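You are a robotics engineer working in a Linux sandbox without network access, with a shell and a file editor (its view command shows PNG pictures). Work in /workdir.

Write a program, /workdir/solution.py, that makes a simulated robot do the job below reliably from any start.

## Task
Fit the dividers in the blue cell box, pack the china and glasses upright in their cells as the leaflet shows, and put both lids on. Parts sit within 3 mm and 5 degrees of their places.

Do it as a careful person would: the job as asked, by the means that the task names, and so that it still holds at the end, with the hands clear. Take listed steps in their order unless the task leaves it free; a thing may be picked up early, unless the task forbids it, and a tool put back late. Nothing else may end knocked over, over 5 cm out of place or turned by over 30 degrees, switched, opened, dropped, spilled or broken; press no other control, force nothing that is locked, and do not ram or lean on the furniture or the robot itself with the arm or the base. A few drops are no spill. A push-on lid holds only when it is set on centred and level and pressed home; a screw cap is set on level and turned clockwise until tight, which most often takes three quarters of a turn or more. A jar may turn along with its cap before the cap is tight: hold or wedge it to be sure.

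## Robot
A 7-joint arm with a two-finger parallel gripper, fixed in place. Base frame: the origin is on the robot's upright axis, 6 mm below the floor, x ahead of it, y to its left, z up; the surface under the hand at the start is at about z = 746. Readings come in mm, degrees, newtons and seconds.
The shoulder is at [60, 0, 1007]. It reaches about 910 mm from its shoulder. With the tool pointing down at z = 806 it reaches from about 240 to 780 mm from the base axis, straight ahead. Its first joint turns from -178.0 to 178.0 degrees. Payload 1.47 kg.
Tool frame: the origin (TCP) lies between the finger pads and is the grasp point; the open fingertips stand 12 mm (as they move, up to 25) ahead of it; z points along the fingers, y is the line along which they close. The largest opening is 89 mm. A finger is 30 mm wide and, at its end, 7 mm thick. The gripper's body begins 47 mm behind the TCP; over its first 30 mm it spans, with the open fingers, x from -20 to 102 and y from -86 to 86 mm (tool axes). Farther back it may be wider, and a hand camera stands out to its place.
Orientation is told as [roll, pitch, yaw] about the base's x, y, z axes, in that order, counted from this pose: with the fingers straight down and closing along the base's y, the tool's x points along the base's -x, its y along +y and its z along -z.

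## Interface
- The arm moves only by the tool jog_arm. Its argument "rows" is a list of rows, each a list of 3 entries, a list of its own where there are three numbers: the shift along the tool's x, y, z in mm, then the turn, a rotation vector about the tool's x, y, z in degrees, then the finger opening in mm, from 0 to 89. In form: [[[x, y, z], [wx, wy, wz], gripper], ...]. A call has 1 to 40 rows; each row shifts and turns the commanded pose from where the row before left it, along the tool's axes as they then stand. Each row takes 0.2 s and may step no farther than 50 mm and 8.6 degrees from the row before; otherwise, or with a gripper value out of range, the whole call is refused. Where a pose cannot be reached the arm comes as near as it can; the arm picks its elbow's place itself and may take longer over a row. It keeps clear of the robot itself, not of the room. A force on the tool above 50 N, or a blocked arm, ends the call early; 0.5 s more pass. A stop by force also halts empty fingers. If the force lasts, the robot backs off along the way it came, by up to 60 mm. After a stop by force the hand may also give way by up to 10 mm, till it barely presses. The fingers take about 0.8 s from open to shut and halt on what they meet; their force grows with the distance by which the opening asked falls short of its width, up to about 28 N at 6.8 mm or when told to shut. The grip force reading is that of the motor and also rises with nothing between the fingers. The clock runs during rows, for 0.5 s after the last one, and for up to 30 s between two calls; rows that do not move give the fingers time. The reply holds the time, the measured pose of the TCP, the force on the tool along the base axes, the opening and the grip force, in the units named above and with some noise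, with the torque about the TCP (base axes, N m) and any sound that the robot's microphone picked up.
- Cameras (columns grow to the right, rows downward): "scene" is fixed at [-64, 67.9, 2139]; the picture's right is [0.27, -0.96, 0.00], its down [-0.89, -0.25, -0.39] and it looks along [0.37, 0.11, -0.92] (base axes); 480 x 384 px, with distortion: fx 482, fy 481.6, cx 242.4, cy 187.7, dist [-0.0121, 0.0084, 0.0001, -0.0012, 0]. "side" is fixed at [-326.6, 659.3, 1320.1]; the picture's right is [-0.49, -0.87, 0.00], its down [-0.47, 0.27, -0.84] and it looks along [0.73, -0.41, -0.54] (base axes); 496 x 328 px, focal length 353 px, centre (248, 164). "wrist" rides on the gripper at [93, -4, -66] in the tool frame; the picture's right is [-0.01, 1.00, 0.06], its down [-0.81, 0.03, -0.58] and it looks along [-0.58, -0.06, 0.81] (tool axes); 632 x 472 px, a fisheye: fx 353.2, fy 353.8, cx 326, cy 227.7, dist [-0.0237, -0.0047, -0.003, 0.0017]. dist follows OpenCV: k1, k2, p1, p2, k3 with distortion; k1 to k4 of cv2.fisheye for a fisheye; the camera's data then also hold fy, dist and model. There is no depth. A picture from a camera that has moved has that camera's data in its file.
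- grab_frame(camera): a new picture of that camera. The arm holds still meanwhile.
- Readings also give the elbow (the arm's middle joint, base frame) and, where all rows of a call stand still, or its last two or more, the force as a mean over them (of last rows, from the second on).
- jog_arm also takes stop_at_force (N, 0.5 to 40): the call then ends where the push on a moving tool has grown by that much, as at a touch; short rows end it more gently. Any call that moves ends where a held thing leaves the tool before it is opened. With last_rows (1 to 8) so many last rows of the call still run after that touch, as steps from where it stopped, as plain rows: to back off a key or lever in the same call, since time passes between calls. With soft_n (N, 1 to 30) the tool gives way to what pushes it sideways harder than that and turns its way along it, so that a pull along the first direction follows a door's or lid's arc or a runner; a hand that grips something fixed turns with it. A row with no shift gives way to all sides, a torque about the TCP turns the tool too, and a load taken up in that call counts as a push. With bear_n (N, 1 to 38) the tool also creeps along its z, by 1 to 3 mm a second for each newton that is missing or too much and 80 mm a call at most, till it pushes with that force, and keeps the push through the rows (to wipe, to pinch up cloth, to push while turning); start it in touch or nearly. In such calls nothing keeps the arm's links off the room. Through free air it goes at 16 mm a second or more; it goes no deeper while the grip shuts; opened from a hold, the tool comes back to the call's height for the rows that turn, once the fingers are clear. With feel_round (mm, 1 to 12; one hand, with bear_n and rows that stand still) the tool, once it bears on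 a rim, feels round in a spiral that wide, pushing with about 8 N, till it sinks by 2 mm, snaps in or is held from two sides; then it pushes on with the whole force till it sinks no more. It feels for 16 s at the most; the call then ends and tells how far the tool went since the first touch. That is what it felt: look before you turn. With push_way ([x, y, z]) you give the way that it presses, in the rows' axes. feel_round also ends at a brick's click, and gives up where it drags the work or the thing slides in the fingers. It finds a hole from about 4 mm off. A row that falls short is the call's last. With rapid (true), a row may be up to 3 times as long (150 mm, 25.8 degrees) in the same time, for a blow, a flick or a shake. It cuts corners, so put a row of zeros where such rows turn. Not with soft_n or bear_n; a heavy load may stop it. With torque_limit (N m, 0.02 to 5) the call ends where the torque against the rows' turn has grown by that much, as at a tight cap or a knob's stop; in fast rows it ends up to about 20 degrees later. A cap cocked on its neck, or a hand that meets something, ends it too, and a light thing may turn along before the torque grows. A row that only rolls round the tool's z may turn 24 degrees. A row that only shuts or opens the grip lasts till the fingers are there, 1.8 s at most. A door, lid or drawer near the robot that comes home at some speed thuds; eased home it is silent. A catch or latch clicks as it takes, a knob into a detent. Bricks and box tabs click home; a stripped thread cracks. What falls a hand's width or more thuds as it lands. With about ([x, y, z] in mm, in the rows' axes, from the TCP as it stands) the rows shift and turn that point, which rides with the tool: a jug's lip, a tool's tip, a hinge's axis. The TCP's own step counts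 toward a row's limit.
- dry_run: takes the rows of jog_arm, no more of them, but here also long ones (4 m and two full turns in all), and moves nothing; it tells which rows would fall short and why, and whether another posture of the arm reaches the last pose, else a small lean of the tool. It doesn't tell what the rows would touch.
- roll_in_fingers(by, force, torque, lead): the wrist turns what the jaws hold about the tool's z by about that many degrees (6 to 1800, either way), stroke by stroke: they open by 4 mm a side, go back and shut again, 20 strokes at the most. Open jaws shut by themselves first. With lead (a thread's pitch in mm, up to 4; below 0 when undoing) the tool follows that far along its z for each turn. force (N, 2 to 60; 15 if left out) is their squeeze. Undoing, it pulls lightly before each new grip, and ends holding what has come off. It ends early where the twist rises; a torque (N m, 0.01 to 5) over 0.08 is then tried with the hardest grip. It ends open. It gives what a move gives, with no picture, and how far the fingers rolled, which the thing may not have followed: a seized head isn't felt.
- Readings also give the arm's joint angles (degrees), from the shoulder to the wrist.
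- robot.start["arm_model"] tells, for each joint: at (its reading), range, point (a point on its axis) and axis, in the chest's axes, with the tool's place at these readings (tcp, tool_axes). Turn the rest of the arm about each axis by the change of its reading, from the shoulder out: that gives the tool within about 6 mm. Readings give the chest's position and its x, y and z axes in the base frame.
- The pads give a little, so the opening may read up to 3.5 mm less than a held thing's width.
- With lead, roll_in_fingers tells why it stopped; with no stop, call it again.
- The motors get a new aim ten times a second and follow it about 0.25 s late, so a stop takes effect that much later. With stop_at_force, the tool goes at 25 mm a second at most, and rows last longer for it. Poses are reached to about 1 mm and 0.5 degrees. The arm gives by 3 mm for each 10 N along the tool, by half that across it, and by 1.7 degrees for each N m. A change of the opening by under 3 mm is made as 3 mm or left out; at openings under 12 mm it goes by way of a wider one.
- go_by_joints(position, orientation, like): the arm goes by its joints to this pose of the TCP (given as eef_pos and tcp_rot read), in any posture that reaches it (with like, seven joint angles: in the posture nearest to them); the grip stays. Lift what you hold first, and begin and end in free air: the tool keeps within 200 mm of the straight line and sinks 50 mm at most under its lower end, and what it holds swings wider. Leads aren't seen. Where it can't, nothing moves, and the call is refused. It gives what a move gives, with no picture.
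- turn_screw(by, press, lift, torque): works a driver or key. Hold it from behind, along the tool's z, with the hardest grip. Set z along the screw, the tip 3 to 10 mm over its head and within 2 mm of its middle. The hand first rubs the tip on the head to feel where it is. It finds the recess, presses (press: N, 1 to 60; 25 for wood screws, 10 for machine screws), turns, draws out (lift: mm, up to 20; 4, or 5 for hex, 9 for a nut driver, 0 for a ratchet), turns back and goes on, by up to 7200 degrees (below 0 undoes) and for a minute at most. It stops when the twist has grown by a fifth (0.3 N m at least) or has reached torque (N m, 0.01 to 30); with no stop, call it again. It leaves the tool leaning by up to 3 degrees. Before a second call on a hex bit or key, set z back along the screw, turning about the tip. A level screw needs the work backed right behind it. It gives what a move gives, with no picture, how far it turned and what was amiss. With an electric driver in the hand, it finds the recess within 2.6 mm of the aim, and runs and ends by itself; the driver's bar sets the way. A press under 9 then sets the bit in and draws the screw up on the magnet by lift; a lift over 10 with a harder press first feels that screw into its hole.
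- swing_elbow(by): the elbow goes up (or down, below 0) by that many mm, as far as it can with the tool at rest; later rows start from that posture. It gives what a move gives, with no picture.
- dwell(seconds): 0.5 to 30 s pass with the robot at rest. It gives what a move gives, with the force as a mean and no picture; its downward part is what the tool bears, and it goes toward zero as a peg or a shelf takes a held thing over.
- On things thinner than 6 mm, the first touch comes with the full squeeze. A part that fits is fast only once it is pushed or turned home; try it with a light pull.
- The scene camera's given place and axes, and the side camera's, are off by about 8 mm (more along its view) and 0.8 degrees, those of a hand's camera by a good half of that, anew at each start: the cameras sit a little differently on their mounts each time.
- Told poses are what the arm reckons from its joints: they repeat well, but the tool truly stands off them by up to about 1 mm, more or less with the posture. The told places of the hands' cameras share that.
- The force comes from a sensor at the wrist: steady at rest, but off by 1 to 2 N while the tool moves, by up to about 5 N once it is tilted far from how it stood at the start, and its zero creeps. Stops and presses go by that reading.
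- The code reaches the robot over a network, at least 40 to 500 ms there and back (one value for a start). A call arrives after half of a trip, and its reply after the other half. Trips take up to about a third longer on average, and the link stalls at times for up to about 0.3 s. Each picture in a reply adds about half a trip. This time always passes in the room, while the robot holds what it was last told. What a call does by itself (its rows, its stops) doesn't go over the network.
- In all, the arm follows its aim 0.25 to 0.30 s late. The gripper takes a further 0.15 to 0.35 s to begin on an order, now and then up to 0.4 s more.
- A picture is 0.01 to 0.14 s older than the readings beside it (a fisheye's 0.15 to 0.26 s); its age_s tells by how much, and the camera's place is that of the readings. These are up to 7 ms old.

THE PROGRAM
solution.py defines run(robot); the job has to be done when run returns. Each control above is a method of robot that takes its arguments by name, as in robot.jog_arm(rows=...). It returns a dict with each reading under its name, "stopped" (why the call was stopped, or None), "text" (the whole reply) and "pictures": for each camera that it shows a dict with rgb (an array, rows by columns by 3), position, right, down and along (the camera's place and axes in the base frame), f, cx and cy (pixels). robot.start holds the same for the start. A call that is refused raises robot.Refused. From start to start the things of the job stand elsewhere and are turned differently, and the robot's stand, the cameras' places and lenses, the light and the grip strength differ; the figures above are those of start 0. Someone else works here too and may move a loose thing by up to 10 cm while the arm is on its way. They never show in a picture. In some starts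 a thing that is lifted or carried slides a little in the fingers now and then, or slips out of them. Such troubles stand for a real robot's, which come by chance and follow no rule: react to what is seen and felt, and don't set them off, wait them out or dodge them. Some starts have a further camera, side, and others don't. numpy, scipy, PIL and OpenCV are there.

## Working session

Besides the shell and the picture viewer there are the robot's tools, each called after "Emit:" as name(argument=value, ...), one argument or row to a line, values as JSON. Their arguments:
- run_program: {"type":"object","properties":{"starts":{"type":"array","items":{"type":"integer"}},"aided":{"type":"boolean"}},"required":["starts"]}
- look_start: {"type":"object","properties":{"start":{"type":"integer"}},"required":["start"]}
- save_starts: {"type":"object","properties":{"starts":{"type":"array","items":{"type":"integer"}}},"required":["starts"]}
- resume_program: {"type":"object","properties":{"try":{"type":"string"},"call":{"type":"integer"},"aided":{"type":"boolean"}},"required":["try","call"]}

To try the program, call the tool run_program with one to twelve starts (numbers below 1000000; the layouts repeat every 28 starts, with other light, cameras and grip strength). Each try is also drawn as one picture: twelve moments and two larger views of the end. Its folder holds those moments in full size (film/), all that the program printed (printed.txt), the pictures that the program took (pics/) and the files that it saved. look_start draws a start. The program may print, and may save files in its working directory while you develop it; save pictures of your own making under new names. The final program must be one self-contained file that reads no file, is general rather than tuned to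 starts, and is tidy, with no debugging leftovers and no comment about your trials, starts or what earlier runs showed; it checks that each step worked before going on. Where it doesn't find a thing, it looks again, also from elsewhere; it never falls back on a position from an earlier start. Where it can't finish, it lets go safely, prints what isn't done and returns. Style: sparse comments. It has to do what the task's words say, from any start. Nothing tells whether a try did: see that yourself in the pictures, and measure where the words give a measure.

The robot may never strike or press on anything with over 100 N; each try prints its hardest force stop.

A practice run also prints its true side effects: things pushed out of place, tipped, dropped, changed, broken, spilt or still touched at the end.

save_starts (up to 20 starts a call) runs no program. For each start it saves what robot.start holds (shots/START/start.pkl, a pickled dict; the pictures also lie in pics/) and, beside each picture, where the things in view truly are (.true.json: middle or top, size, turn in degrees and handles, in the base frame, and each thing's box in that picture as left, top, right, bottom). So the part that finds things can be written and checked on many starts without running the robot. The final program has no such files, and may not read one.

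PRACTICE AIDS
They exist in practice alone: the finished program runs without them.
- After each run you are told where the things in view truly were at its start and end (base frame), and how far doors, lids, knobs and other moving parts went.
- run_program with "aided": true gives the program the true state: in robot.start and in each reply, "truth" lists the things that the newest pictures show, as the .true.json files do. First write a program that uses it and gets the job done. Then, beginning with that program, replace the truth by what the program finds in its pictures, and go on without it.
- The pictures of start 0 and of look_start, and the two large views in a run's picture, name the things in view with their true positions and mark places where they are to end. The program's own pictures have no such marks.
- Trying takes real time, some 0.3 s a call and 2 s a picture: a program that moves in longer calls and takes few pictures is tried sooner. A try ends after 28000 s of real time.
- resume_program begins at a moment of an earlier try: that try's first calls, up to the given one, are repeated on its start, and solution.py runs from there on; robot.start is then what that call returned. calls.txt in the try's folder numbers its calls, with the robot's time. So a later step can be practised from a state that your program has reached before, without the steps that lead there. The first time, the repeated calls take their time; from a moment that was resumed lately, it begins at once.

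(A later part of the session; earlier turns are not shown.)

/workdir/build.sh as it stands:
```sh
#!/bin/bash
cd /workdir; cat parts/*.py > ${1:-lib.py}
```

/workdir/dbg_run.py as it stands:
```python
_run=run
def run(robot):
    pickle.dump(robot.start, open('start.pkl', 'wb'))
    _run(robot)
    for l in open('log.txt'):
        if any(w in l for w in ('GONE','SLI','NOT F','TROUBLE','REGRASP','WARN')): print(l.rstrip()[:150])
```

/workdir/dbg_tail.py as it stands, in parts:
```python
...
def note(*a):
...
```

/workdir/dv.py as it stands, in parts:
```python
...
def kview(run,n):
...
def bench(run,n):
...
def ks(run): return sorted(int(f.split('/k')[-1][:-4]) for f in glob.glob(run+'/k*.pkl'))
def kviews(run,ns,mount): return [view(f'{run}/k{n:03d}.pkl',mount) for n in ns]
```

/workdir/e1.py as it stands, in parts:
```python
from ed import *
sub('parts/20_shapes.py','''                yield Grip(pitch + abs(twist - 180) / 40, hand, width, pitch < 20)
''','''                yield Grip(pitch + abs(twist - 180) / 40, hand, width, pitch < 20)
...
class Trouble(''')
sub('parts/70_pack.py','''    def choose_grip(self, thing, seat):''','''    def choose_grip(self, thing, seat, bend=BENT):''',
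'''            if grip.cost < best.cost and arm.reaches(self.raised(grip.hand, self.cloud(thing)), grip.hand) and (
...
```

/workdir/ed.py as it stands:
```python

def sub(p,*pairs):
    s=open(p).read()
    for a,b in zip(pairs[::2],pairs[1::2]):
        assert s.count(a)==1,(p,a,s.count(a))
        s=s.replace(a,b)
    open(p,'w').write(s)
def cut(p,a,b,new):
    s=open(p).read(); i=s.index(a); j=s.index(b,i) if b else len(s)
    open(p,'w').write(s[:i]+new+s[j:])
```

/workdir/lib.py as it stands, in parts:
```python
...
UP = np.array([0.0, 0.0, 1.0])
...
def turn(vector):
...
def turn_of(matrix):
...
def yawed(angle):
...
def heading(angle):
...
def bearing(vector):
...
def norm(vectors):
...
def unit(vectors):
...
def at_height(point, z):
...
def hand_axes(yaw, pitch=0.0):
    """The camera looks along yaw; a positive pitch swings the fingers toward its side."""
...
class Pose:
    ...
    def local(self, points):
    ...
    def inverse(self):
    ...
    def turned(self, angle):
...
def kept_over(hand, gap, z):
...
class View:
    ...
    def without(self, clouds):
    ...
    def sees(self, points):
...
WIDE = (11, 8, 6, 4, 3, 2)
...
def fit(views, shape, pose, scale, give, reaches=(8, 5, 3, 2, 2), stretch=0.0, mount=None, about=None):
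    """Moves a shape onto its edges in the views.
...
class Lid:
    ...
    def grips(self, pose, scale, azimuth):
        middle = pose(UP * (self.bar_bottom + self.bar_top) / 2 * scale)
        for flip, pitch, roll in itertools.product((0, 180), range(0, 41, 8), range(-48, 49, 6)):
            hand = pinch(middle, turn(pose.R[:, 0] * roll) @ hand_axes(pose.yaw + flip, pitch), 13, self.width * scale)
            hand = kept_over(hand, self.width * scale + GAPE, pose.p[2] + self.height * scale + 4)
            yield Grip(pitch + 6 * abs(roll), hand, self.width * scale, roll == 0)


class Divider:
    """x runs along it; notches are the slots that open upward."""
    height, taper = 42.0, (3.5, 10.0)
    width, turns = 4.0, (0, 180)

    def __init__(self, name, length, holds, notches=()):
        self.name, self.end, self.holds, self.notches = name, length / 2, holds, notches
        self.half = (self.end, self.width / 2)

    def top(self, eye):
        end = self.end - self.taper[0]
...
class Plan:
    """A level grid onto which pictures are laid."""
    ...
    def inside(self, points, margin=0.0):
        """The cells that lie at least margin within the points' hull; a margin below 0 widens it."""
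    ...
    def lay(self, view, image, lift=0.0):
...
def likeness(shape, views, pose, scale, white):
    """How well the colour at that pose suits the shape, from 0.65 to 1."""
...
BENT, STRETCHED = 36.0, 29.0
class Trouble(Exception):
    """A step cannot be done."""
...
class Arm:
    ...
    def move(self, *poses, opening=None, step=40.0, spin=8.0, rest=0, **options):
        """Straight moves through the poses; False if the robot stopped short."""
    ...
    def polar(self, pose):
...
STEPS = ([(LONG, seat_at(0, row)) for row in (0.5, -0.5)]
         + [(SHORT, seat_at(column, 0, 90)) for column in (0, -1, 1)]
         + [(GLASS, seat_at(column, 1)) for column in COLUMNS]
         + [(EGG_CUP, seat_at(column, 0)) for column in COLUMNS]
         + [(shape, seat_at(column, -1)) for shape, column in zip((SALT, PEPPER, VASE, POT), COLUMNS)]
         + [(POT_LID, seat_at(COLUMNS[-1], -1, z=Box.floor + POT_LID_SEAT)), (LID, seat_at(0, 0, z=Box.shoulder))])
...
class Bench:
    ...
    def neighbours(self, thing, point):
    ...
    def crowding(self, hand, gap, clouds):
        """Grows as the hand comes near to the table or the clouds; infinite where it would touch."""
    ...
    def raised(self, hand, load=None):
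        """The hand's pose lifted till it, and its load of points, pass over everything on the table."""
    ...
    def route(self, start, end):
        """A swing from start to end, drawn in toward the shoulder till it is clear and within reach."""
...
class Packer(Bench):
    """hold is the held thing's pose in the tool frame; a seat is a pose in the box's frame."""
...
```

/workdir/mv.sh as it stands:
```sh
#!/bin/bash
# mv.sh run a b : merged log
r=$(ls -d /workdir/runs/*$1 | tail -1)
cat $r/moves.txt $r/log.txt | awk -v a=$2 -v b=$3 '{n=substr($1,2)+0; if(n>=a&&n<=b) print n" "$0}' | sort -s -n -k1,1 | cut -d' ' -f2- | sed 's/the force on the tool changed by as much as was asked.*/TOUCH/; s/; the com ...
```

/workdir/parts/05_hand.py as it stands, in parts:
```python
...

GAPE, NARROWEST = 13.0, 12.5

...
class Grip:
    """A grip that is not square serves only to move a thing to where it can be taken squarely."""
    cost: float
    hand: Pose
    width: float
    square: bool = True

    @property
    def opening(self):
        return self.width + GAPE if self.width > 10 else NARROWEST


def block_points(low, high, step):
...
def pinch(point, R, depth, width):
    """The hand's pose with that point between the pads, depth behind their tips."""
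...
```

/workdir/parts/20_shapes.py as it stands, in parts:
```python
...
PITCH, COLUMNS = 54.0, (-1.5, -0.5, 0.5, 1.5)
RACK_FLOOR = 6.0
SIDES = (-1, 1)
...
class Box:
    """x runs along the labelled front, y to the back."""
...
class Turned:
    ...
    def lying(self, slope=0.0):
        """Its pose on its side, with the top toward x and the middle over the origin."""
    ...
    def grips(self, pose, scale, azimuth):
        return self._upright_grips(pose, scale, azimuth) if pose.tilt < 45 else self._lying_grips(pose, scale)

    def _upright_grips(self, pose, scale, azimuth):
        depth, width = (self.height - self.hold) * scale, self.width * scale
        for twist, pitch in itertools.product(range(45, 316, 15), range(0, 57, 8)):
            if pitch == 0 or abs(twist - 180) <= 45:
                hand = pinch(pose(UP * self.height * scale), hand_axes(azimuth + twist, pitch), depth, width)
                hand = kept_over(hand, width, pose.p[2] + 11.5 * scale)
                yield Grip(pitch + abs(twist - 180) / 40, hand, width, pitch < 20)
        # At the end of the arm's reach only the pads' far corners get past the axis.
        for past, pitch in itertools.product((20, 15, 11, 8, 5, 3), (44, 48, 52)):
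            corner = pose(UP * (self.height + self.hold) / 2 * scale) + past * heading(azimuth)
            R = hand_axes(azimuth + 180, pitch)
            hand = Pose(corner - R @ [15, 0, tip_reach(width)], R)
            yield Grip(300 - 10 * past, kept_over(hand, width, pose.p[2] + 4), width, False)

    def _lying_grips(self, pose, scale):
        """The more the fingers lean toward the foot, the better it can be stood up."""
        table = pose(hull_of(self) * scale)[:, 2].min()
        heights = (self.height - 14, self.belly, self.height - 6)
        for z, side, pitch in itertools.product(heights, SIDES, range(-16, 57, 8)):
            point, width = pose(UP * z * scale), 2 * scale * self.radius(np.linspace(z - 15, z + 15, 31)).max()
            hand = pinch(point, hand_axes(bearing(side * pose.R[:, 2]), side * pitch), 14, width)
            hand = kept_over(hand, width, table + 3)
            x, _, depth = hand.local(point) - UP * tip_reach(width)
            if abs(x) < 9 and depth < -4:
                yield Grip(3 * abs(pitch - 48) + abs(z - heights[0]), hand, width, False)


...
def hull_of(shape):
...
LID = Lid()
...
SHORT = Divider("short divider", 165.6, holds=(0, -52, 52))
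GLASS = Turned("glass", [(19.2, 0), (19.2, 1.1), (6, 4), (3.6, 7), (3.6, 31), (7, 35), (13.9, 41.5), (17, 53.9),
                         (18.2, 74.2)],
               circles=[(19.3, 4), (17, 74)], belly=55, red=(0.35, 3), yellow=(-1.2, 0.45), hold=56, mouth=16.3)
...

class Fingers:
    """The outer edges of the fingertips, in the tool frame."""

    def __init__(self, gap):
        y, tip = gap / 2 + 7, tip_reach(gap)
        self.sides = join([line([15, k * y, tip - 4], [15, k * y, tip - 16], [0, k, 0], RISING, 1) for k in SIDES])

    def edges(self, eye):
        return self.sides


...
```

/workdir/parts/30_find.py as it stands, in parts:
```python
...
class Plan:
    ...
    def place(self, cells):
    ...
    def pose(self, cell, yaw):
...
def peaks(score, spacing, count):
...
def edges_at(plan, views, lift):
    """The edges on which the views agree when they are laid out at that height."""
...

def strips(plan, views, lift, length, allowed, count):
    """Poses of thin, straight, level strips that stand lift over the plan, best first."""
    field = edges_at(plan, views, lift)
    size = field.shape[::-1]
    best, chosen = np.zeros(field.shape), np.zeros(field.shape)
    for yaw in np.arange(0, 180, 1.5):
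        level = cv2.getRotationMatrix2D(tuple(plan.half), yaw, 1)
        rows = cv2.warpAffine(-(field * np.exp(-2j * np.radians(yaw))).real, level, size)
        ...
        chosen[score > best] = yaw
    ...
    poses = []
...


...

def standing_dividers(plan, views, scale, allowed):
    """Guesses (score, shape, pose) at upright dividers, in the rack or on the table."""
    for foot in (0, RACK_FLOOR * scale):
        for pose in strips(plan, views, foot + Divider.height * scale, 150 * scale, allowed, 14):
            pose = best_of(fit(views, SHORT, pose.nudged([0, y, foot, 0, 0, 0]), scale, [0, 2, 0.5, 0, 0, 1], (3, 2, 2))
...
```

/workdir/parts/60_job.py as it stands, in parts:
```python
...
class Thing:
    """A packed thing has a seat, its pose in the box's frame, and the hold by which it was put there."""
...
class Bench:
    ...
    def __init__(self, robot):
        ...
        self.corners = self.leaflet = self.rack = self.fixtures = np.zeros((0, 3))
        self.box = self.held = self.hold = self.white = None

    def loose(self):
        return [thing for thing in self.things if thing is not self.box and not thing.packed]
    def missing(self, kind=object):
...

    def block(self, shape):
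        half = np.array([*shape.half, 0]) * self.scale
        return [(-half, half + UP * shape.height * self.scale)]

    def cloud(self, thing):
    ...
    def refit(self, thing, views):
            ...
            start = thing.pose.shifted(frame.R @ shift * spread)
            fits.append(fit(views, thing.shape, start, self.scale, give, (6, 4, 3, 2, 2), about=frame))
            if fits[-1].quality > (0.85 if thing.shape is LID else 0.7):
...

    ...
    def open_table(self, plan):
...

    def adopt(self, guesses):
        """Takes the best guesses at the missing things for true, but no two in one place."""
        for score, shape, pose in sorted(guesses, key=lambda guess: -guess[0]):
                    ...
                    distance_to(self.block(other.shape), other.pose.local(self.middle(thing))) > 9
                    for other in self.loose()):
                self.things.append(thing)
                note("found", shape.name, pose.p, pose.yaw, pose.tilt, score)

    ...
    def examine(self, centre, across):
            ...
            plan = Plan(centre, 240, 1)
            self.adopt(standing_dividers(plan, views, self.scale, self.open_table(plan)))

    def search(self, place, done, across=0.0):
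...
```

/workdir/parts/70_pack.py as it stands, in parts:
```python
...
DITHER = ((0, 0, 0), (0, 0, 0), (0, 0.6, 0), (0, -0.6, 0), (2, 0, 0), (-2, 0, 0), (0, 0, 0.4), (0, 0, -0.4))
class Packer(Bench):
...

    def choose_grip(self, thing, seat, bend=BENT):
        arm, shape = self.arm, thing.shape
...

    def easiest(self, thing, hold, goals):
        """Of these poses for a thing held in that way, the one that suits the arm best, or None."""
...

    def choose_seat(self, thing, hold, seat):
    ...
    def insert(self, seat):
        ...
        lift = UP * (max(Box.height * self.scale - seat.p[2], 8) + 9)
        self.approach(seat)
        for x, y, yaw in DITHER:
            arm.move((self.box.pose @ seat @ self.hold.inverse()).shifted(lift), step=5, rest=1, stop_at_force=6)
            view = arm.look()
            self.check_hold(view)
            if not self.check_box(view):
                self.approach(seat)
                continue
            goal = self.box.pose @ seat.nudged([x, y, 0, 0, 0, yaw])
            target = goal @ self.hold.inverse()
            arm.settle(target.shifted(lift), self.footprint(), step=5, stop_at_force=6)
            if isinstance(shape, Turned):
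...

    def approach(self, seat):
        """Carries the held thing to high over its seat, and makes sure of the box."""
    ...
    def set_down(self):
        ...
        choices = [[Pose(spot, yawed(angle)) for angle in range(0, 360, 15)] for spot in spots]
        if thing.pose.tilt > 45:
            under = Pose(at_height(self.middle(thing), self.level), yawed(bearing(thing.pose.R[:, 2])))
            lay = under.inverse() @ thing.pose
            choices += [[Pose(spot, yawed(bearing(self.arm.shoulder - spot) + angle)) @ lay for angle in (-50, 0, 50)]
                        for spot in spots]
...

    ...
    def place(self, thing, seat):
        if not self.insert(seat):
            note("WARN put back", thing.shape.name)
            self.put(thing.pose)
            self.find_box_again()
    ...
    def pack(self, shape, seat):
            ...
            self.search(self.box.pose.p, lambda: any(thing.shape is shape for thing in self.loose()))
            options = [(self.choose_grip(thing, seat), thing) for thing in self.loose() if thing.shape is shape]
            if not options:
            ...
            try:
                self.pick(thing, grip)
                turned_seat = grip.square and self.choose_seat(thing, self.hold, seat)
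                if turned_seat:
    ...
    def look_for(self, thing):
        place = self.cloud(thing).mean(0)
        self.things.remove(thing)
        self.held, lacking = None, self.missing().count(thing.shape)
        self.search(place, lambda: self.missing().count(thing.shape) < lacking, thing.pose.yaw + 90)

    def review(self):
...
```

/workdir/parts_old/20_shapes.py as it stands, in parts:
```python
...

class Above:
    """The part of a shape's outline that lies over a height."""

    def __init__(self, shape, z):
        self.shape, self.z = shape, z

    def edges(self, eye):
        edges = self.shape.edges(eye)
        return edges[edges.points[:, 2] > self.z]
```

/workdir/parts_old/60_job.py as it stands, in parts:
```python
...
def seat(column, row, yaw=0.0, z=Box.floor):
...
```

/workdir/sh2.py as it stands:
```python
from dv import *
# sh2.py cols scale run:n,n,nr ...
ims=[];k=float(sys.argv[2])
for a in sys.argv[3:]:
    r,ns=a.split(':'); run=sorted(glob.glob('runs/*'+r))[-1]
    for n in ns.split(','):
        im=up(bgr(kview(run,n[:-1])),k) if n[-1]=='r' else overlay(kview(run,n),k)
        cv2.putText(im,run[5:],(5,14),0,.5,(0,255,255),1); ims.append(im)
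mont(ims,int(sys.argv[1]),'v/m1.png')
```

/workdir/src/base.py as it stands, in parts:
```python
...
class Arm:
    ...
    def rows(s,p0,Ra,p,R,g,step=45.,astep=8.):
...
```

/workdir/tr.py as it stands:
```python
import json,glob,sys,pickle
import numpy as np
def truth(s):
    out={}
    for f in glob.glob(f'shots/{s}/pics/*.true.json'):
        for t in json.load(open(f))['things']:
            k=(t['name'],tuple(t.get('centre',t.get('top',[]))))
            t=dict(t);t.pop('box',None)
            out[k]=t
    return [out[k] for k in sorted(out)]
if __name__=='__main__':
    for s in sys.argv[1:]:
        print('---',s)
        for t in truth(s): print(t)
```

View /workdir/v/m1.png

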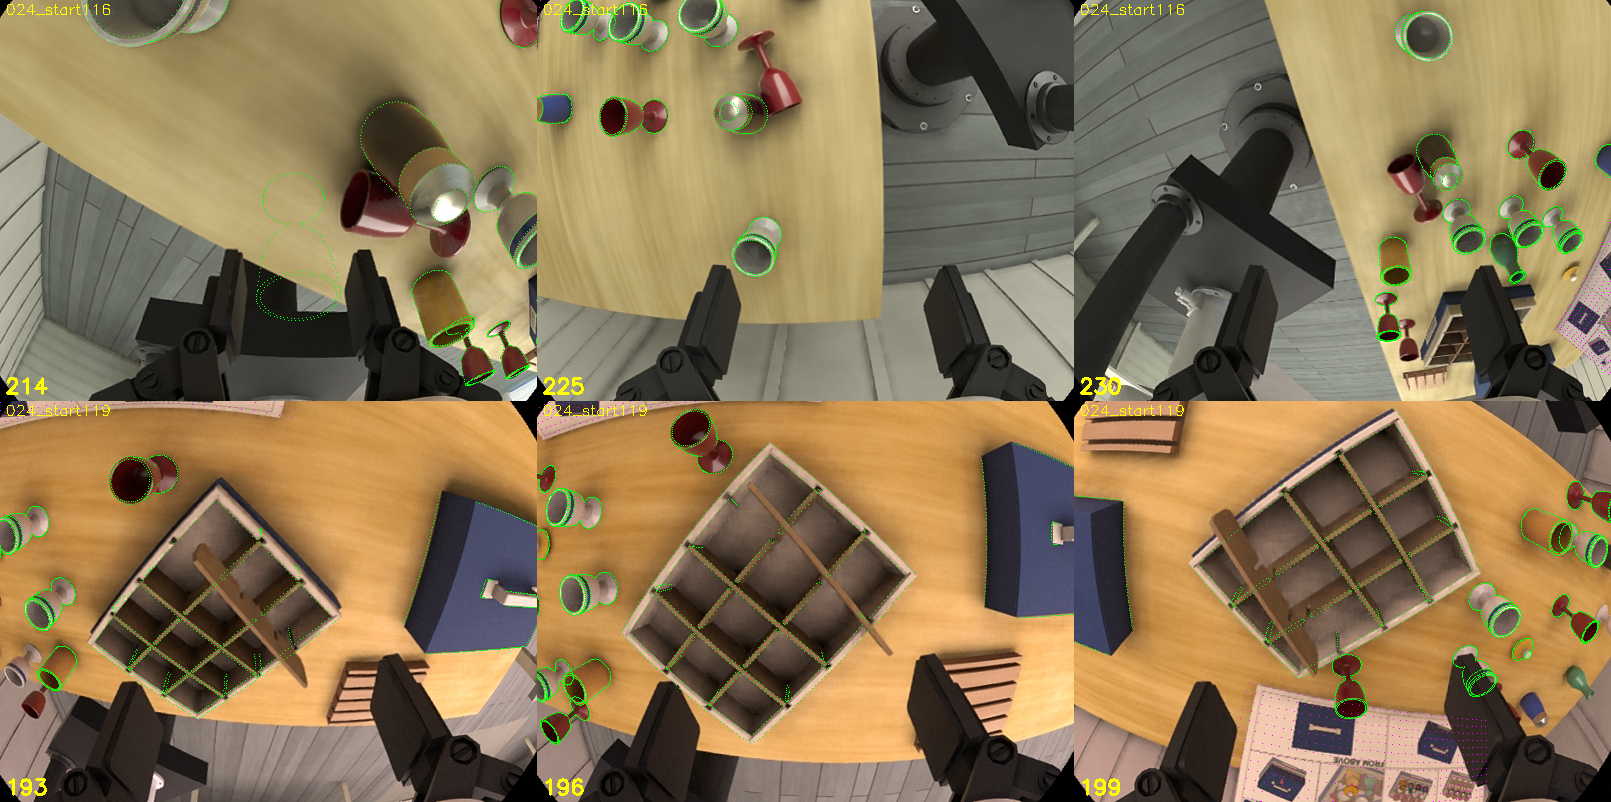

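```bash
cd /workdir && cp -r parts parts_024 && python3 - <<'E'
from ed import *
sub('parts/05_hand.py','GAPE, NARROWEST = 13.0, 12.5','GAPE, TIGHT_GAPE, NARROWEST = 13.0, 6.5, 12.5',
'''    square: bool = True

    @property
    def opening(self):
        return self.width + GAPE if self.width > 10 else NARROWEST
''','''    square: bool = True
    gape: float = GAPE

    @property
    def opening(self):
        return min(self.width + self.gape, 89) if self.width > 10 else NARROWEST
''')
sub('parts/20_shapes.py','if pose.tilt < 45 else self._lying_grips(pose, scale)','if pose.tilt < 20 else self._lying_grips(pose, scale)',
'hand, width, pitch < 20)','hand, width, pitch < 20 and pose.tilt < 3)',
'''        for z, side, pitch in itertools.product(heights, SIDES, range(-16, 57, 8)):
''','''        for z, side, pitch, deep in itertools.product(heights, SIDES, range(-16, 57, 8), (14, 9, 5)):
''','side * pitch), 14, width)','side * pitch), deep, width)',
'''                yield Grip(3 * abs(pitch - 48) + abs(z - heights[0]), hand, width, False)
''','''                yield Grip(3 * abs(pitch - 48) + abs(z - heights[0]) + 10 * (14 - deep), hand, width, False)
        if abs(pose.tilt - 90) < 10:
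            R, length = hand_axes(bearing(pose.R[:, 2]) + 90), self.height * scale
            for flip, x in itertools.product((0, 180), (0, -4, 4, -8, 8)):
                hand = pinch(pose(UP * length / 2) + R[:, 0] * x, yawed(flip) @ R, 12, length)
                yield Grip(350 + 10 * abs(x), hand, length, False)
''','''class Fingers:
''','''class Above:
    """The part of a shape that at this pose stands over the height z."""

    def __init__(self, shape, pose, scale, z):
        self.shape, self.up, self.limit = shape, pose.R[2], (z - pose.p[2]) / scale

    def edges(self, eye):
        edges = self.shape.edges(eye)
        return edges[edges.points @ self.up > min(self.limit, np.percentile(edges.points @ self.up, 75))]


class Fingers:
''')
sub('parts/30_find.py','''def strips(''','''def tumbled_poses(plan, views, shape, scale, attitudes, top):
    """Likely poses of a shape in any of these attitudes, with its middle up to top over the plan, best first."""
    middle = UP * shape.height * scale / 2
    n = int(norm(hull_of(shape) * scale - middle).max() / plan.cell) + 2
    lifts = np.arange(-n, top / plan.cell + n) * plan.cell
    volumes = [np.complex64([ndimage.gaussian_filter(edges_at(plan, [view], z), 0.7) for z in lifts]) for view in views]
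    size, places = np.array(volumes[0].shape) - 2 * n, []
    for R in attitudes:
        score, count = 0.0, 0
        for view, volume in zip(views, volumes):
            ray = view.pose.p - plan.frame.p - UP * top / 2
            edges = shape.edges((ray @ R + middle) / scale)
            edges = edges[::len(edges) // 40 + 1]
            along = edges.along @ R.T
            along = unit(along - along[:, 2:] * ray / ray[2]) @ [1, 1j, 0]
            cells = ((edges.points * scale - middle) @ R.T / plan.cell + n).round().astype(int)
            for (x, y, z), weight in zip(cells, np.complex64(-along.conj() ** 2)):
                score = score + volume[z:z + size[0]:3, y:y + size[1], x:x + size[2]] * weight
            count += len(edges)
        for at in peaks(score.real.max(0), 9, 3):
            point = plan.points[n:, n:][at] + UP * 3 * plan.cell * score.real.argmax(0)[at]
            places.append((score.real.max(0)[at] / count, Pose(point - R @ middle, R)))
    return [pose for _, pose in sorted(places, key=lambda place: -place[0])]


def leanings(tilts, step):
    return [turn(heading(angle) * tilt) for tilt in tilts
            for angle in np.linspace(0, 360, int(360 * np.sin(np.radians(tilt)) / step) + 1, endpoint=False)]


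def strips(''','''def standing_dividers(plan, views, scale, allowed):
    """Guesses (score, shape, pose) at upright dividers, in the rack or on the table."""
    for foot in (0, RACK_FLOOR * scale):
''','''def standing_dividers(plan, views, scale, allowed, feet):
    """Guesses (score, shape, pose) at upright dividers that stand at these heights over the plan."""
    for foot in np.array(feet) * scale:
''')
E
python3 sh2.py 3 0.8 024_start118:161,164,167; ./mv.sh 024_start118 157 172 | grep -v t=;  ./mv.sh 024_start120 467 482 | grep -v t=
```

```text
#158 GONE short divider [623.6 -169.7 899.4]
#167 found short divider [624.0 -170.8 748.4] 120.99 0.00 0.72
#167 grip short divider 19.38 [589.3 -16.9 798.6 137.8 0.0 0.0 0.0]
#170 sight short divider [624.0 -170.5 748.4] [0.0 0.3 0.0] -0.09 0.94 1.00
#468 GONE salt shaker [445.9 334.0 932.5]
#477 found salt shaker [402.3 333.9 772.5] -3.23 98.07 0.68
#477 grip salt shaker 51.63 [438.0 50.4 780.3 126.4 -0.0 48.0 0.0]
#480 sight salt shaker [402.3 334.3 772.5] [0.0 0.3 -0.0] 0.50 0.83 1.00
```

```bash
cd /workdir && python3 - <<'E'
from ed import *
sub('parts/60_job.py','''        self.box = self.held = self.hold = self.white = None
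''','''        self.box = self.held = self.hold = self.white = None
        self.fallen = set()
''','''    def block(self, shape):
''','''    def over_box(self, point, margin=0.0):
        return np.all(abs(self.box.pose.local(point)[:2]) < np.array(Box.half) * self.scale + margin)

    def exposed(self, thing):
        if isinstance(thing.shape, Turned) and self.over_box(self.middle(thing)):
            return Above(thing.shape, thing.pose, self.scale, self.level + (Box.height - 6) * self.scale)
        return thing.shape

    def block(self, shape):
''','fits.append(fit(views, thing.shape, start, self.scale, give, (6, 4, 3, 2, 2), about=frame))','fits.append(fit(views, self.exposed(thing), start, self.scale, give, (6, 4, 3, 2, 2), about=frame))',
'''    def adopt(self, guesses):
''','''    def in_box(self, shape, views):
        """Guesses at a thing that has fallen into the box or onto it."""
        if isinstance(shape, Divider):
            plan = Plan(self.box.pose.p, 260, 1)
            yield from standing_dividers(plan, views, self.scale, plan.inside(self.cloud(self.box), -100), [Box.height])
            return
        if shape is LID:
            plan, top, play = Plan(self.box.pose.p, 330, 7), 170, 10
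            attitudes = [R @ self.box.pose.turned(yaw).R for R in leanings((0, 14), 16) for yaw in range(-60, 61, 8)]
        else:
            plan, top, play, attitudes = Plan(self.box.pose.p, 210, 3), 110, 5, leanings(range(0, 145, 16), 16)
            views = [view.without(self.cloud(other) for other in self.things if other.shape is shape) for view in views]
        for pose in tumbled_poses(plan, views, shape, self.scale, attitudes, top)[:60]:
            thing = Thing(shape, pose)
            for reaches in (WIDE, (4, 3, 2)):
                found = fit(views, self.exposed(thing), thing.pose, self.scale, [play, play, play, 8, 8, 8], reaches,
                            about=Pose(self.middle(thing), pose.R))
                thing.pose = found.pose
            if self.over_box(self.middle(thing), 20) and found.seen > 0.4:
                tint = found.quality if shape is LID else likeness(shape, views, found.pose, self.scale, self.white)
                yield found.quality * tint, shape, found.pose

    def adopt(self, guesses):
''','''                    for other in self.loose()):
''','''                    for other in self.things if other in self.loose() or isinstance(other.shape, Turned)):
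''','''            self.adopt(standing_dividers(plan, views, self.scale, self.open_table(plan)))
''','''            feet = [0, RACK_FLOOR, RACK_TOP] if self.fallen else [0, RACK_FLOOR]
            self.adopt(standing_dividers(plan, views, self.scale, self.open_table(plan), feet))
        if self.over_box(centre, 60):
            for shape in self.fallen.intersection(self.missing()):
                self.adopt(self.in_box(shape, views))
''')
sub('parts/20_shapes.py','RACK_FLOOR = 6.0','RACK_FLOOR, RACK_TOP = 6.0, 20.0')
E
./build.sh; cat > t62.py <<'E'
from dv import *
run='runs/024_start118'; b=bench(run,167); V=kviews(run,[161,164,167],b.arm.mount)
plan=Plan([700,-125,b.level],(50,25),1,121)
for z in range(4,50,2): print(z, round(z/b.scale,1), np.abs(edges_at(plan,V,z)).mean().round(3))
run='runs/024_start119'; b=bench(run,199); V=kviews(run,[193,196,199],b.arm.mount)
t=time.time()
for s,sh,P in sorted(b.in_box(SHORT,V),key=lambda g:-g[0])[:5]: print(round(s,2),sh.name,P.p,P.yaw,P.tilt)
print(time.time()-t)
E
python3 t62.py
```

```text
4 3.9 0.482
6 5.8 0.488
8 7.7 0.486
10 9.7 0.488
12 11.6 0.497
14 13.5 0.504
16 15.5 0.509
18 17.4 0.514
20 19.3 0.519
22 21.3 0.526
24 23.2 0.526
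26 25.1 0.528
28 27.1 0.527
30 29.0 0.523
32 30.9 0.52
34 32.9 0.516
36 34.8 0.512
38 36.7 0.513
40 38.6 0.507
42 40.6 0.501
44 42.5 0.498
46 44.4 0.499
48 46.4 0.505
0.76 short divider [610.83 140.13 797.32] 79.65210385871899 8.537736462515939e-07
0.36 long divider [615.82 167.37 797.31] 79.63812337423133 8.537736462515939e-07
0.11 short divider [448.95 167.28 796.64] 88.0083397615159 8.537736462515939e-07
0.11 long divider [449.82 194.95 796.52] 88.02333751142157 0.0
0.08 short divider [697.49  29.05 796.56] 39.49474423525615 0.0
0.8556735515594482
```

```bash
cd /workdir && cat > t63.py <<'E'
from dv import *
run='runs/024_start119'; b=bench(run,199)
c=np.array([612,-124,b.level])
V=[kview(run,n) for n in ks(run) if n>200]
V=[v for v in V if v.sees(np.array([c+d for d in ([80,0,0],[-80,0,0],[0,80,0],[0,-80,0])])).all() and norm(v.pose.p-c)<450]
print(len(V))
plan=Plan(c,(55,55),1,130)
for z in range(8,36,2):
    A=np.array([plan.lay(v,v.tones,z)[0][...,0] for v in V]); A/=A.mean((1,2),keepdims=True)
    print(z,round(z/b.scale,1),A.std(0).mean().round(4))
E
python3 t63.py
```

```text
12
8 7.8 0.2626
10 9.7 0.2374
12 11.6 0.2078
14 13.6 0.1716
16 15.5 0.1272
18 17.4 0.0801
20 19.4 0.0578
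22 21.3 0.0948
24 23.3 0.1472
26 25.2 0.1931
28 27.1 0.2295
30 29.1 0.258
32 31.0 0.2807
34 32.9 0.2962
```

```bash
cd /workdir && python3 - <<'E'
from ed import *
sub('parts/20_shapes.py','6.0, 20.0','6.0, 19.0')
cut('parts/70_pack.py','    def choose_grip(','    def easiest(','''    def choose_grip(self, thing, seat=None):
        """The best grip by which the thing can be brought to the seat, or just moved."""
        arm, clouds, best = self.arm, self.neighbours(thing, thing.pose.p), Grip(np.inf, None, 0)
        grips = sorted(thing.shape.grips(thing.pose, self.scale, bearing(thing.pose.p - arm.shoulder)),
                       key=lambda grip: grip.cost)
        for bend, gape in ((BENT, GAPE), (BENT, TIGHT_GAPE), (STRETCHED, GAPE)):
            for grip in (replace(grip, gape=gape, square=grip.square and seat is not None) for grip in grips):
                if grip.cost < best.cost:
                    grip.cost += self.crowding(grip.hand, grip.opening, clouds)
                if (grip.cost < best.cost
                        and arm.reaches(self.raised(grip.hand, self.cloud(thing)), grip.hand, bend=bend)
                        and (not grip.square or self.choose_seat(thing, grip.hand.inverse() @ thing.pose, seat))):
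                    best = grip
            if best.hand:
                break
        return best

    def choose_thing(self, shape, seat):
        """What to take next, and how: first what has fallen on the box; where there is no room, a neighbour."""
        things = [thing for thing in self.loose() if thing.shape is shape]
        things = [thing for thing in things if self.over_box(self.middle(thing))] or things
        if not things:
            raise Trouble(f"no {shape.name} was found")
        options = sorted(((thing, self.choose_grip(thing, seat)) for thing in things), key=lambda pair: pair[1].cost)
        place = self.middle(things[0])
        others = sorted(set(self.loose()) - set(things), key=lambda other: norm(self.cloud(other) - place).min())
        for thing, grip in itertools.chain(options, ((other, self.choose_grip(other)) for other in others
                                                     if norm(self.cloud(other) - place).min() < 70)):
            if grip.hand:
                return thing, grip
        raise Trouble(f"the {shape.name} cannot be gripped where it is")

''')
cut('parts/70_pack.py','''            options = [(self.choose_grip(thing, seat), thing)''','''            try:
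                self.pick''','''            thing, grip = self.choose_thing(shape, seat)
''')
sub('parts/70_pack.py','''        if thing.pose.tilt > 45:
            under = Pose(at_height(self.middle(thing), self.level), yawed(bearing(thing.pose.R[:, 2])))
            lay = under.inverse() @ thing.pose
''','''        if isinstance(thing.shape, Turned) and thing.pose.tilt > 45:
            rest = thing.shape.lying()
            lay = Pose(rest.p * self.scale, rest.R).turned(180 - bearing(thing.pose.R[2]))
''','''        self.approach(seat)
        for x, y, yaw in DITHER:
            arm.move((self.box''','''        for x, y, yaw in DITHER:
            arm.move((self.box''','''        if not self.insert(seat):
            note("WARN put back", thing.shape.name)
''','''        self.approach(seat)
        try:
            home = self.insert(seat)
        except Gone:
            # Dividers and the box lid may have dropped home; the look that follows tells.
            if isinstance(thing.shape, Turned):
                raise
            home = True
        if not home:
            note("WARN put back", thing.shape.name)
''','''        self.things.remove(thing)
        self.held, lacking''','''        self.things.remove(thing)
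        if thing is self.held or self.over_box(place):
            self.fallen.add(thing.shape)
        self.held, lacking''')
E
./build.sh; python3 - <<'E'
from dv import *
for k in range(4):
    R=yawed(70*k)@turn([0,70+10*k,0])@yawed(50*k+20)
    lay=GLASS.lying().turned(180-bearing(R[2]))
    print(turn_of(lay.R@(yawed(-70*k)@R).T))
run='runs/024_start116'; b=bench(run,320)
t=time.time(); th,g=b.choose_thing(GLASS,Pose(STEPS[8][1].p*b.scale,np.eye(3))); print(th.shape.name,g.cost,g.gape,g.width,b.arm.polar(g.hand),time.time()-t)
E
```

```text
[-0. 20.  0.]
[ 0. 10.  0.]
[ 0. -0.  0.]
[ -0. -10.   0.]
pepper shaker 0.0 13.0 29.368106982315584 [470.3   87.35 808.15 180.     0.     0.    -0.  ] 0.42182350158691406
```

```bash
cd /workdir && python3 - <<'E'
from ed import *
cut('parts/20_shapes.py','''        middle = pose(UP * (self.bar_bottom''','''

class Divider''','''        middle, width = UP * (self.bar_bottom + self.bar_top) / 2 * scale, self.width * scale
        for flip, pitch, roll in itertools.product((0, 180), range(0, 41, 8), range(-48, 49, 6)):
            hand = pinch(middle, turn([roll, 0, 0]) @ hand_axes(flip, pitch), 13, width)
            hand = kept_over(hand, width + GAPE, self.height * scale + 4)
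            yield Grip(pitch + 6 * abs(roll), pose @ hand, width, roll == 0 and pose.tilt < 3)
''')
E
./build.sh
cat > test_tail.py <<'E'

_drop=[False]; _done=set(); _rng=[None]
CHANCE=dict()
_approach=Packer.approach
def approach(self,seat):
    k=len(STEPS)-len(self.todo); arm=self.arm
    if _rng[0] is None: _rng[0]=np.random.default_rng(int(self.robot.start['pictures']['wrist']['rgb'].sum()))
    if k not in _done and _rng[0].random()<CHANCE.get(k,0.0):
        path=self.route(arm.aim,self.raised(self.box.pose@seat@self.hold.inverse()))
        over=[j for j,p in enumerate(path[:-1]) if self.over_box((p@self.hold).p)]
        j=over[-1] if _rng[0].random()<0.4 else _rng[0].choice(over)
        jog=self.robot.jog_arm
        class R:
            Refused=self.robot.Refused; start=self.robot.start; dwell=self.robot.dwell
            @staticmethod
            def jog_arm(rows,**o):
                n=len(rows)-len(path)+j
                for r in rows[max(n-1,0):]: r[2]=max(arm.gap+12,16)
                return jog(rows=rows[:n+3]+[[[0,0,0],[0,0,0],rows[-1][2]]]*2)
        arm.robot=R; arm.gripping=False; arm.move(*path); arm.robot=self.robot
        note('WARN test drop',self.held.shape.name,len(path)-2-j,self.box.pose.local(self.cloud(self.held).mean(0)))
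        _done.add(k)
        raise Gone
    _done.add(k)
    _approach(self,seat)
Packer.approach=approach
E
cat > mkt.sh <<'E'
#!/bin/bash
cd /workdir; ./build.sh; cat lib.py dbg_tail.py test_tail.py dbg_run.py > solution.py; echo "CHANCE=$1" >> solution.py; python3 -c "import solution"
E
chmod +x mkt.sh; ./mkt.sh "{k:0.4 for k in range(5,19)}"
```

```text
(no output)
```

Emit:
run_program(
  starts=[113,115,123,103],
)

```text
start 113: the program ran to its end; ended at 601 s after 323 calls; force stops 0; side effects: none; picture: runs/025_start113/film.png
truly, at the start (base frame, mm): long divider middle [624.0, 155.0, 760.0], turned 154.0 degrees; long divider middle [602.0, 109.0, 760.0], turned 154.0 degrees; short divider middle [613.0, 132.0, 760.0], turned 154.0 degrees; short divider middle [591.0, 86.0, 760.0], turned 154.0 degrees; short divider middle [580.0, 64.0, 760.0], turned 154.0 degrees; cordial glass middle [-40.0, 478.0, 770.0], turned -102.0 degrees; cordial glass middle [194.0, 573.0, 770.0], turned -117.0 degrees; cordial glass middle [553.0, 415.0, 770.0], turned -40.0 degrees; cordial glass middle [216.0, 308.0, 770.0], turned 33.0 degrees; egg cup middle [332.0, 587.0, 763.0], turned 31.0 degrees; egg cup middle [-18.0, 660.0, 763.0], turned -15.0 degrees; egg cup middle [431.0, 480.0, 763.0], turned 58.0 degrees; egg cup middle [262.0, 434.0, 763.0], turned 166.0 degrees; salt shaker middle [85.0, 462.0, 768.0], turned -123.0 degrees; pepper shaker middle [145.0, 675.0, 768.0], turned 169.0 degrees; posy vase middle [124.0, 366.0, 770.0], turned 13.0 degrees
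truly, at the end (base frame, mm): long divider middle [443.0, 355.0, 759.0], turned 150.0 degrees; long divider middle [416.0, 308.0, 759.0], turned 150.0 degrees; short divider middle [429.0, 332.0, 759.0], turned -120.0 degrees; short divider middle [383.0, 359.0, 759.0], turned -120.0 degrees; short divider middle [476.0, 304.0, 759.0], turned -120.0 degrees; cordial glass middle [-40.0, 478.0, 770.0], turned -102.0 degrees; cordial glass middle [194.0, 573.0, 770.0], turned -117.0 degrees; cordial glass middle [553.0, 415.0, 770.0], turned -40.0 degrees; cordial glass middle [298.0, 406.0, 792.0], turned 44.0 degrees; egg cup middle [332.0, 587.0, 763.0], turned 31.0 degrees; egg cup middle [-18.0, 660.0, 763.0], turned -15.0 degrees; egg cup middle [431.0, 480.0, 763.0], turned 58.0 degrees; egg cup middle [260.0, 434.0, 763.0], turned 166.0 degrees; salt shaker middle [85.0, 462.0, 768.0], turned -123.0 degrees; pepper shaker middle [145.0, 675.0, 768.0], turned 169.0 degrees; posy vase middle [124.0, 366.0, 770.0], turned 13.0 degrees
Stopped: the glass cannot be gripped where it is
Not packed: glass, glass, glass, glass, egg cup, egg cup, egg cup, egg cup, salt shaker, pepper shaker, vase, pot, pot lid, box lid
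#107 WARN high long divider 35.98
#185 WARN correct short divider [2.8 0.0 1.4]
#243 WARN test drop glass 1 [-80.4 54.2 151.2]
#243 GONE glass [387.4 418.4 919.7]

start 115: the program ran to its end; ended at 961 s after 533 calls; force stops 0; side effects: none; picture: runs/025_start115/film.png
truly, at the start (base frame, mm): long divider middle [690.0, -51.0, 762.0], turned 135.0 degrees; long divider middle [654.0, -86.0, 762.0], turned -45.0 degrees; short divider middle [672.0, -68.0, 762.0], turned 135.0 degrees; short divider middle [636.0, -103.0, 762.0], turned 135.0 degrees; short divider middle [619.0, -121.0, 762.0], turned 135.0 degrees; cordial glass middle [318.0, 355.0, 772.0], turned 123.0 degrees; cordial glass middle [83.0, 440.0, 772.0], turned -79.0 degrees; cordial glass middle [474.0, 50.0, 772.0], turned -173.0 degrees; cordial glass middle [211.0, 410.0, 772.0], turned -93.0 degrees; egg cup middle [423.0, 356.0, 766.0], turned 140.0 degrees; egg cup middle [653.0, 344.0, 766.0], turned 159.0 degrees; egg cup middle [345.0, 564.0, 766.0], turned 133.0 degrees; egg cup middle [450.0, 415.0, 766.0], turned -152.0 degrees; salt shaker middle [354.0, 266.0, 770.0], turned -39.0 degrees; pepper shaker middle [360.0, 484.0, 770.0], turned -174.0 degrees; posy vase middle [228.0, 271.0, 773.0], turned 5.0 degrees
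truly, at the end (base frame, mm): long divider middle [584.0, 250.0, 761.0], turned 166.0 degrees; long divider middle [571.0, 198.0, 761.0], turned -14.0 degrees; short divider middle [577.0, 223.0, 761.0], turned -105.0 degrees; short divider middle [629.0, 210.0, 761.0], turned -104.0 degrees; short divider middle [525.0, 237.0, 761.0], turned -104.0 degrees; cordial glass middle [655.0, 282.0, 820.0], turned 93.0 degrees; cordial glass middle [512.0, 293.0, 777.0], turned -126.0 degrees; cordial glass middle [617.0, 268.0, 777.0], turned -73.0 degrees; cordial glass middle [565.0, 282.0, 777.0], turned -141.0 degrees; egg cup middle [423.0, 356.0, 766.0], turned 140.0 degrees; egg cup middle [246.0, 467.0, 766.0], turned -177.0 degrees; egg cup middle [345.0, 564.0, 766.0], turned 133.0 degrees; egg cup middle [450.0, 415.0, 766.0], turned -152.0 degrees; salt shaker middle [354.0, 266.0, 770.0], turned -39.0 degrees; pepper shaker middle [360.0, 484.0, 770.0], turned -174.0 degrees; posy vase middle [228.0, 271.0, 773.0], turned 5.0 degrees
Stopped: the glass could not be put in its place
Not packed: glass, egg cup, egg cup, egg cup, egg cup, salt shaker, pepper shaker, vase, pot, pot lid, box lid
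#248 WARN test drop glass 0 [-26.6 53.2 149.9]
#248 GONE glass [565.1 280.8 921.0]
#327 REGRASP glass
#340 GONE glass [610.8 340.3 870.1]
#361 REGRASP glass
#382 REGRASP glass
#404 SLID glass [-0.2 -0.0 -1.7] [-1.3 3.1 0.0] 0.69
#404 REGRASP glass
#426 SLID glass [-0.5 -0.1 -1.6] [-0.9 3.2 -0.2] 0.71
#426 REGRASP glass
#449 SLID glass [-3.8 0.1 6.5] [-1.0 -5.5 -0.1] 0.69
#449 REGRASP glass
#473 REGRASP glass
#497 REGRASP glass
#520 WARN test drop glass 0 [79.8 52.6 150.0]
#520 GONE glass [667.6 253.6 920.9]

start 123: the program ran to its end; ended at 460 s after 264 calls; force stops 0; side effects: none; picture: runs/025_start123/film.png
truly, at the start (base frame, mm): long divider middle [733.0, -147.0, 771.0], turned 113.0 degrees; long divider middle [688.0, -166.0, 771.0], turned 113.0 degrees; short divider middle [710.0, -157.0, 771.0], turned 113.0 degrees; short divider middle [665.0, -175.0, 771.0], turned 113.0 degrees; short divider middle [643.0, -185.0, 771.0], turned 113.0 degrees; cordial glass middle [405.0, 208.0, 781.0], turned 72.0 degrees; cordial glass middle [406.0, 394.0, 781.0], turned 45.0 degrees; cordial glass middle [432.0, 312.0, 781.0], turned -162.0 degrees; cordial glass middle [331.0, 274.0, 781.0], turned 97.0 degrees; egg cup middle [552.0, 393.0, 774.0], turned -47.0 degrees; egg cup middle [257.0, 494.0, 774.0], turned 54.0 degrees; egg cup middle [365.0, 485.0, 774.0], turned 45.0 degrees; egg cup middle [717.0, 172.0, 774.0], turned -46.0 degrees; salt shaker middle [410.0, 114.0, 779.0], turned -36.0 degrees; pepper shaker middle [434.0, 488.0, 779.0], turned 11.0 degrees; posy vase middle [547.0, 469.0, 781.0], turned -177.0 degrees
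truly, at the end (base frame, mm): long divider middle [595.0, 149.0, 770.0], turned 125.0 degrees; long divider middle [553.0, 119.0, 770.0], turned 125.0 degrees; short divider middle [574.0, 134.0, 770.0], turned -144.0 degrees; short divider middle [604.0, 91.0, 770.0], turned -144.0 degrees; short divider middle [543.0, 177.0, 770.0], turned -144.0 degrees; cordial glass middle [405.0, 208.0, 781.0], turned 72.0 degrees; cordial glass middle [406.0, 394.0, 781.0], turned 45.0 degrees; cordial glass middle [626.0, 159.0, 787.0], turned -103.0 degrees; cordial glass middle [571.0, 229.0, 786.0], turned 75.0 degrees; egg cup middle [552.0, 393.0, 774.0], turned -47.0 degrees; egg cup middle [257.0, 494.0, 774.0], turned 54.0 degrees; egg cup middle [365.0, 485.0, 774.0], turned 45.0 degrees; egg cup middle [717.0, 172.0, 774.0], turned -46.0 degrees; salt shaker middle [410.0, 114.0, 779.0], turned -36.0 degrees; pepper shaker middle [434.0, 488.0, 779.0], turned 11.0 degrees; posy vase middle [547.0, 469.0, 781.0], turned -177.0 degrees
Stopped: the glass cannot be gripped where it is
Not packed: glass, glass, glass, egg cup, egg cup, egg cup, egg cup, salt shaker, pepper shaker, vase, pot, pot lid, box lid
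#253 WARN test drop glass 0 [-25.9 51.8 146.4]
#253 GONE glass [600.9 184.3 927.7]

start 103: the program ran to its end; ended at 1261 s after 688 calls; force stops 0; side effects: none; picture: runs/025_start103/film.png
truly, at the start (base frame, mm): long divider middle [736.0, -67.0, 771.0], turned 134.0 degrees; long divider middle [699.0, -103.0, 771.0], turned 134.0 degrees; short divider middle [718.0, -85.0, 771.0], turned 134.0 degrees; short divider middle [680.0, -121.0, 771.0], turned 134.0 degrees; short divider middle [661.0, -138.0, 771.0], turned 134.0 degrees; cordial glass middle [486.0, 80.0, 782.0], turned -124.0 degrees; cordial glass middle [279.0, 474.0, 782.0], turned 97.0 degrees; cordial glass middle [476.0, 359.0, 782.0], turned -140.0 degrees; cordial glass middle [162.0, 537.0, 782.0], turned 121.0 degrees; egg cup middle [480.0, 479.0, 775.0], turned 123.0 degrees; egg cup middle [427.0, 161.0, 775.0], turned 65.0 degrees; egg cup middle [358.0, 314.0, 775.0], turned 155.0 degrees; egg cup middle [289.0, 384.0, 775.0], turned -65.0 degrees; salt shaker middle [530.0, 416.0, 780.0], turned -167.0 degrees; pepper shaker middle [309.0, 284.0, 780.0], turned 5.0 degrees; posy vase middle [302.0, 633.0, 782.0], turned 30.0 degrees
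truly, at the end (base frame, mm): long divider middle [618.0, 239.0, 770.0], turned 126.0 degrees; long divider middle [572.0, 205.0, 770.0], turned 126.0 degrees; short divider middle [595.0, 222.0, 770.0], turned -144.0 degrees; short divider middle [562.0, 268.0, 770.0], turned -144.0 degrees; short divider middle [628.0, 177.0, 770.0], turned -144.0 degrees; cordial glass middle [591.0, 323.0, 787.0], turned -4.0 degrees; cordial glass middle [657.0, 233.0, 787.0], turned 10.0 degrees; cordial glass middle [691.0, 187.0, 787.0], turned 163.0 degrees; cordial glass middle [624.0, 278.0, 787.0], turned 19.0 degrees; egg cup middle [579.0, 244.0, 780.0], turned -24.0 degrees; egg cup middle [611.0, 199.0, 780.0], turned -52.0 degrees; egg cup middle [546.0, 291.0, 780.0], turned 144.0 degrees; egg cup middle [528.0, 436.0, 763.0], turned 133.0 degrees; salt shaker middle [383.0, 550.0, 780.0], turned -129.0 degrees; pepper shaker middle [309.0, 284.0, 780.0], turned 5.0 degrees; posy vase middle [302.0, 633.0, 782.0], turned 30.0 degrees
Stopped: the egg cup could not be put in its place
Not packed: egg cup, salt shaker, pepper shaker, vase, pot, pot lid, box lid
#224 WARN test drop glass 1 [-84.2 56.0 155.8]
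#224 GONE glass [590.8 322.7 935.2]
#245 SLID glass [-0.4 2.7 -0.4] [-2.0 -0.7 0.0] 0.81
#362 WARN test drop egg cup 1 [-83.9 1.6 146.3]
#362 GONE egg cup [547.2 291.1 926.1]
#371 WARN forgot salt shaker 0.21
#475 REGRASP egg cup
#498 REGRASP egg cup
#521 REGRASP egg cup
#544 REGRASP egg cup
#567 REGRASP egg cup
#590 REGRASP egg cup
#611 REGRASP egg cup
#633 REGRASP egg cup
#654 REGRASP egg cup
#676 REGRASP egg cup
```

```bash
cd /workdir && f() { ./mv.sh $1 $2 $3 150 | grep -v "t=" | grep -v " box \[\|hold\|lowered\|straighten\|closed"; echo; }; f 025_start113 243 330; f 025_start115 248 410;  f 025_start123 253 270; f 025_start103 362 375; f 025_start103 460 530
```

```text
#243 WARN test drop glass 1 [-80.4 54.2 151.2]
#243 GONE glass [387.4 418.4 919.7]
#321 found glass [558.2 310.4 750.0] 38.81 70.39 0.53

#248 WARN test drop glass 0 [-26.6 53.2 149.9]
#248 GONE glass [565.1 280.8 921.0]
#257 found glass [609.2 290.6 802.5] -0.58 138.98 0.87
#257 grip glass 0.00 [437.1 69.8 815.2 180.0 0.0 0.0 0.0]
#260 sight glass [211.2 409.5 734.8] [0.1 -0.6 -0.0] -0.00 0.85 1.00
#263 sight glass [211.6 409.4 734.9] [0.3 -0.2 0.0] -0.00 0.86 0.98
#288 placed glass [-0.1 -0.2 0.2] [-0.2 0.1 -0.2] [0.0 0.0 0.0] 0.99
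#288 grip glass 0.00 [416.5 6.7 815.2 180.0 0.0 0.0 0.0]
#291 sight glass [473.6 48.7 734.9] [0.0 -0.0 0.0] 0.00 0.88 1.00
#294 sight glass [473.6 49.0 735.2] [-0.0 0.3 0.3] 0.01 0.88 0.97
#316 placed glass [0.0 -0.9 0.3] [-0.8 -0.4 -0.3] [0.0 0.0 0.0] 0.99
#316 grip egg cup 0.38 [685.4 30.1 805.3 195.0 0.0 0.0 -0.0]
#319 sight egg cup [653.0 343.4 734.9] [-0.2 -0.0 0.1] 0.00 0.90 1.00
#322 sight egg cup [653.1 343.4 735.0] [0.0 -0.0 0.1] 0.00 0.89 0.99
#327 REGRASP glass
#337 grip glass 115.21 [646.7 31.7 766.1 56.9 -0.0 24.0 0.0]
#340 sight glass [605.4 292.4 802.4] [-3.8 1.8 -0.0] -0.95 0.31 1.00
#340 GONE glass [610.8 340.3 870.1]
#349 found glass [610.8 296.6 793.0] 3.00 126.80 0.84
#349 grip glass 90.80 [646.4 32.2 769.7 62.5 -0.0 24.0 0.0]
#352 sight glass [610.9 296.5 793.0] [0.1 -0.0 -0.1] 0.04 0.81 1.00
#355 sight glass [610.6 297.3 793.0] [-0.3 0.8 -0.0] 0.29 0.50 0.94
#361 REGRASP glass
#371 grip glass 117.59 [583.2 73.0 765.5 180.0 -0.0 16.0 0.0]
#374 sight glass [250.2 616.0 754.0] [1.2 -1.9 -0.0] -0.20 0.60 1.00
#377 sight glass [250.0 618.2 753.8] [-0.1 2.2 -0.2] 0.12 0.58 0.97
#382 REGRASP glass
#392 grip glass 117.59 [611.3 73.3 765.5 180.0 0.0 16.0 -0.0]
#395 sight glass [252.8 645.4 754.0] [-0.8 -0.4 -0.0] -1.14 0.66 1.00
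#398 sight glass [252.7 645.4 753.7] [-0.1 -0.0 -0.3] 1.39 0.56 1.00
#404 SLID glass [-0.2 -0.0 -1.7] [-1.3 3.1 0.0] 0.69
#404 REGRASP glass

#253 WARN test drop glass 0 [-25.9 51.8 146.4]
#253 GONE glass [600.9 184.3 927.7]
#262 found glass [610.7 178.3 812.3] 70.32 135.65 0.90

#362 WARN test drop egg cup 1 [-83.9 1.6 146.3]
#362 GONE egg cup [547.2 291.1 926.1]
#371 WARN forgot salt shaker 0.21
#371 found egg cup [505.3 335.2 763.5] -140.74 90.95 0.78
#371 found salt shaker [537.0 434.3 742.7] 0.00 0.00 0.75
#371 grip egg cup 0.00 [432.7 46.4 814.8 180.0 0.0 0.0 -0.0]
#374 sight egg cup [358.6 313.6 742.6] [0.3 0.1 -0.0] -0.00 0.87 1.00

#462 placed egg cup [0.1 -0.5 -0.6] [0.4 0.3 0.6] [0.0 0.0 0.0] 0.98
#462 grip salt shaker 0.00 [645.0 42.3 821.9 180.0 0.0 0.0 0.0]
#465 sight salt shaker [537.0 434.2 742.6] [0.0 -0.1 -0.0] -0.00 0.73 1.00
#468 sight salt shaker [537.3 434.4 742.6] [0.3 0.2 -0.1] -0.00 0.75 1.00
#475 REGRASP egg cup
#485 grip egg cup 353.37 [588.8 37.1 771.3 271.5 0.0 0.0 -0.0]
#488 sight egg cup [505.3 335.2 763.6] [0.1 0.0 0.1] -0.12 0.84 1.00
#491 sight egg cup [505.4 335.5 763.6] [0.1 0.4 0.1] 0.16 0.72 0.56
#498 REGRASP egg cup
#508 grip egg cup 109.70 [622.1 41.6 773.2 231.4 -0.0 16.0 0.0]
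#511 sight egg cup [522.6 463.9 763.7] [-0.1 -0.3 -0.0] 0.32 0.76 1.00
#514 sight egg cup [523.1 463.7 763.7] [0.5 -0.3 -0.0] -0.13 0.70 0.75
#521 REGRASP egg cup
```

```bash
cd /workdir && python3 sh2.py 3 0.8 025_start113:249 025_start115:260,392 025_start123:259 025_start103:371,534
```

```text
(no output)
```

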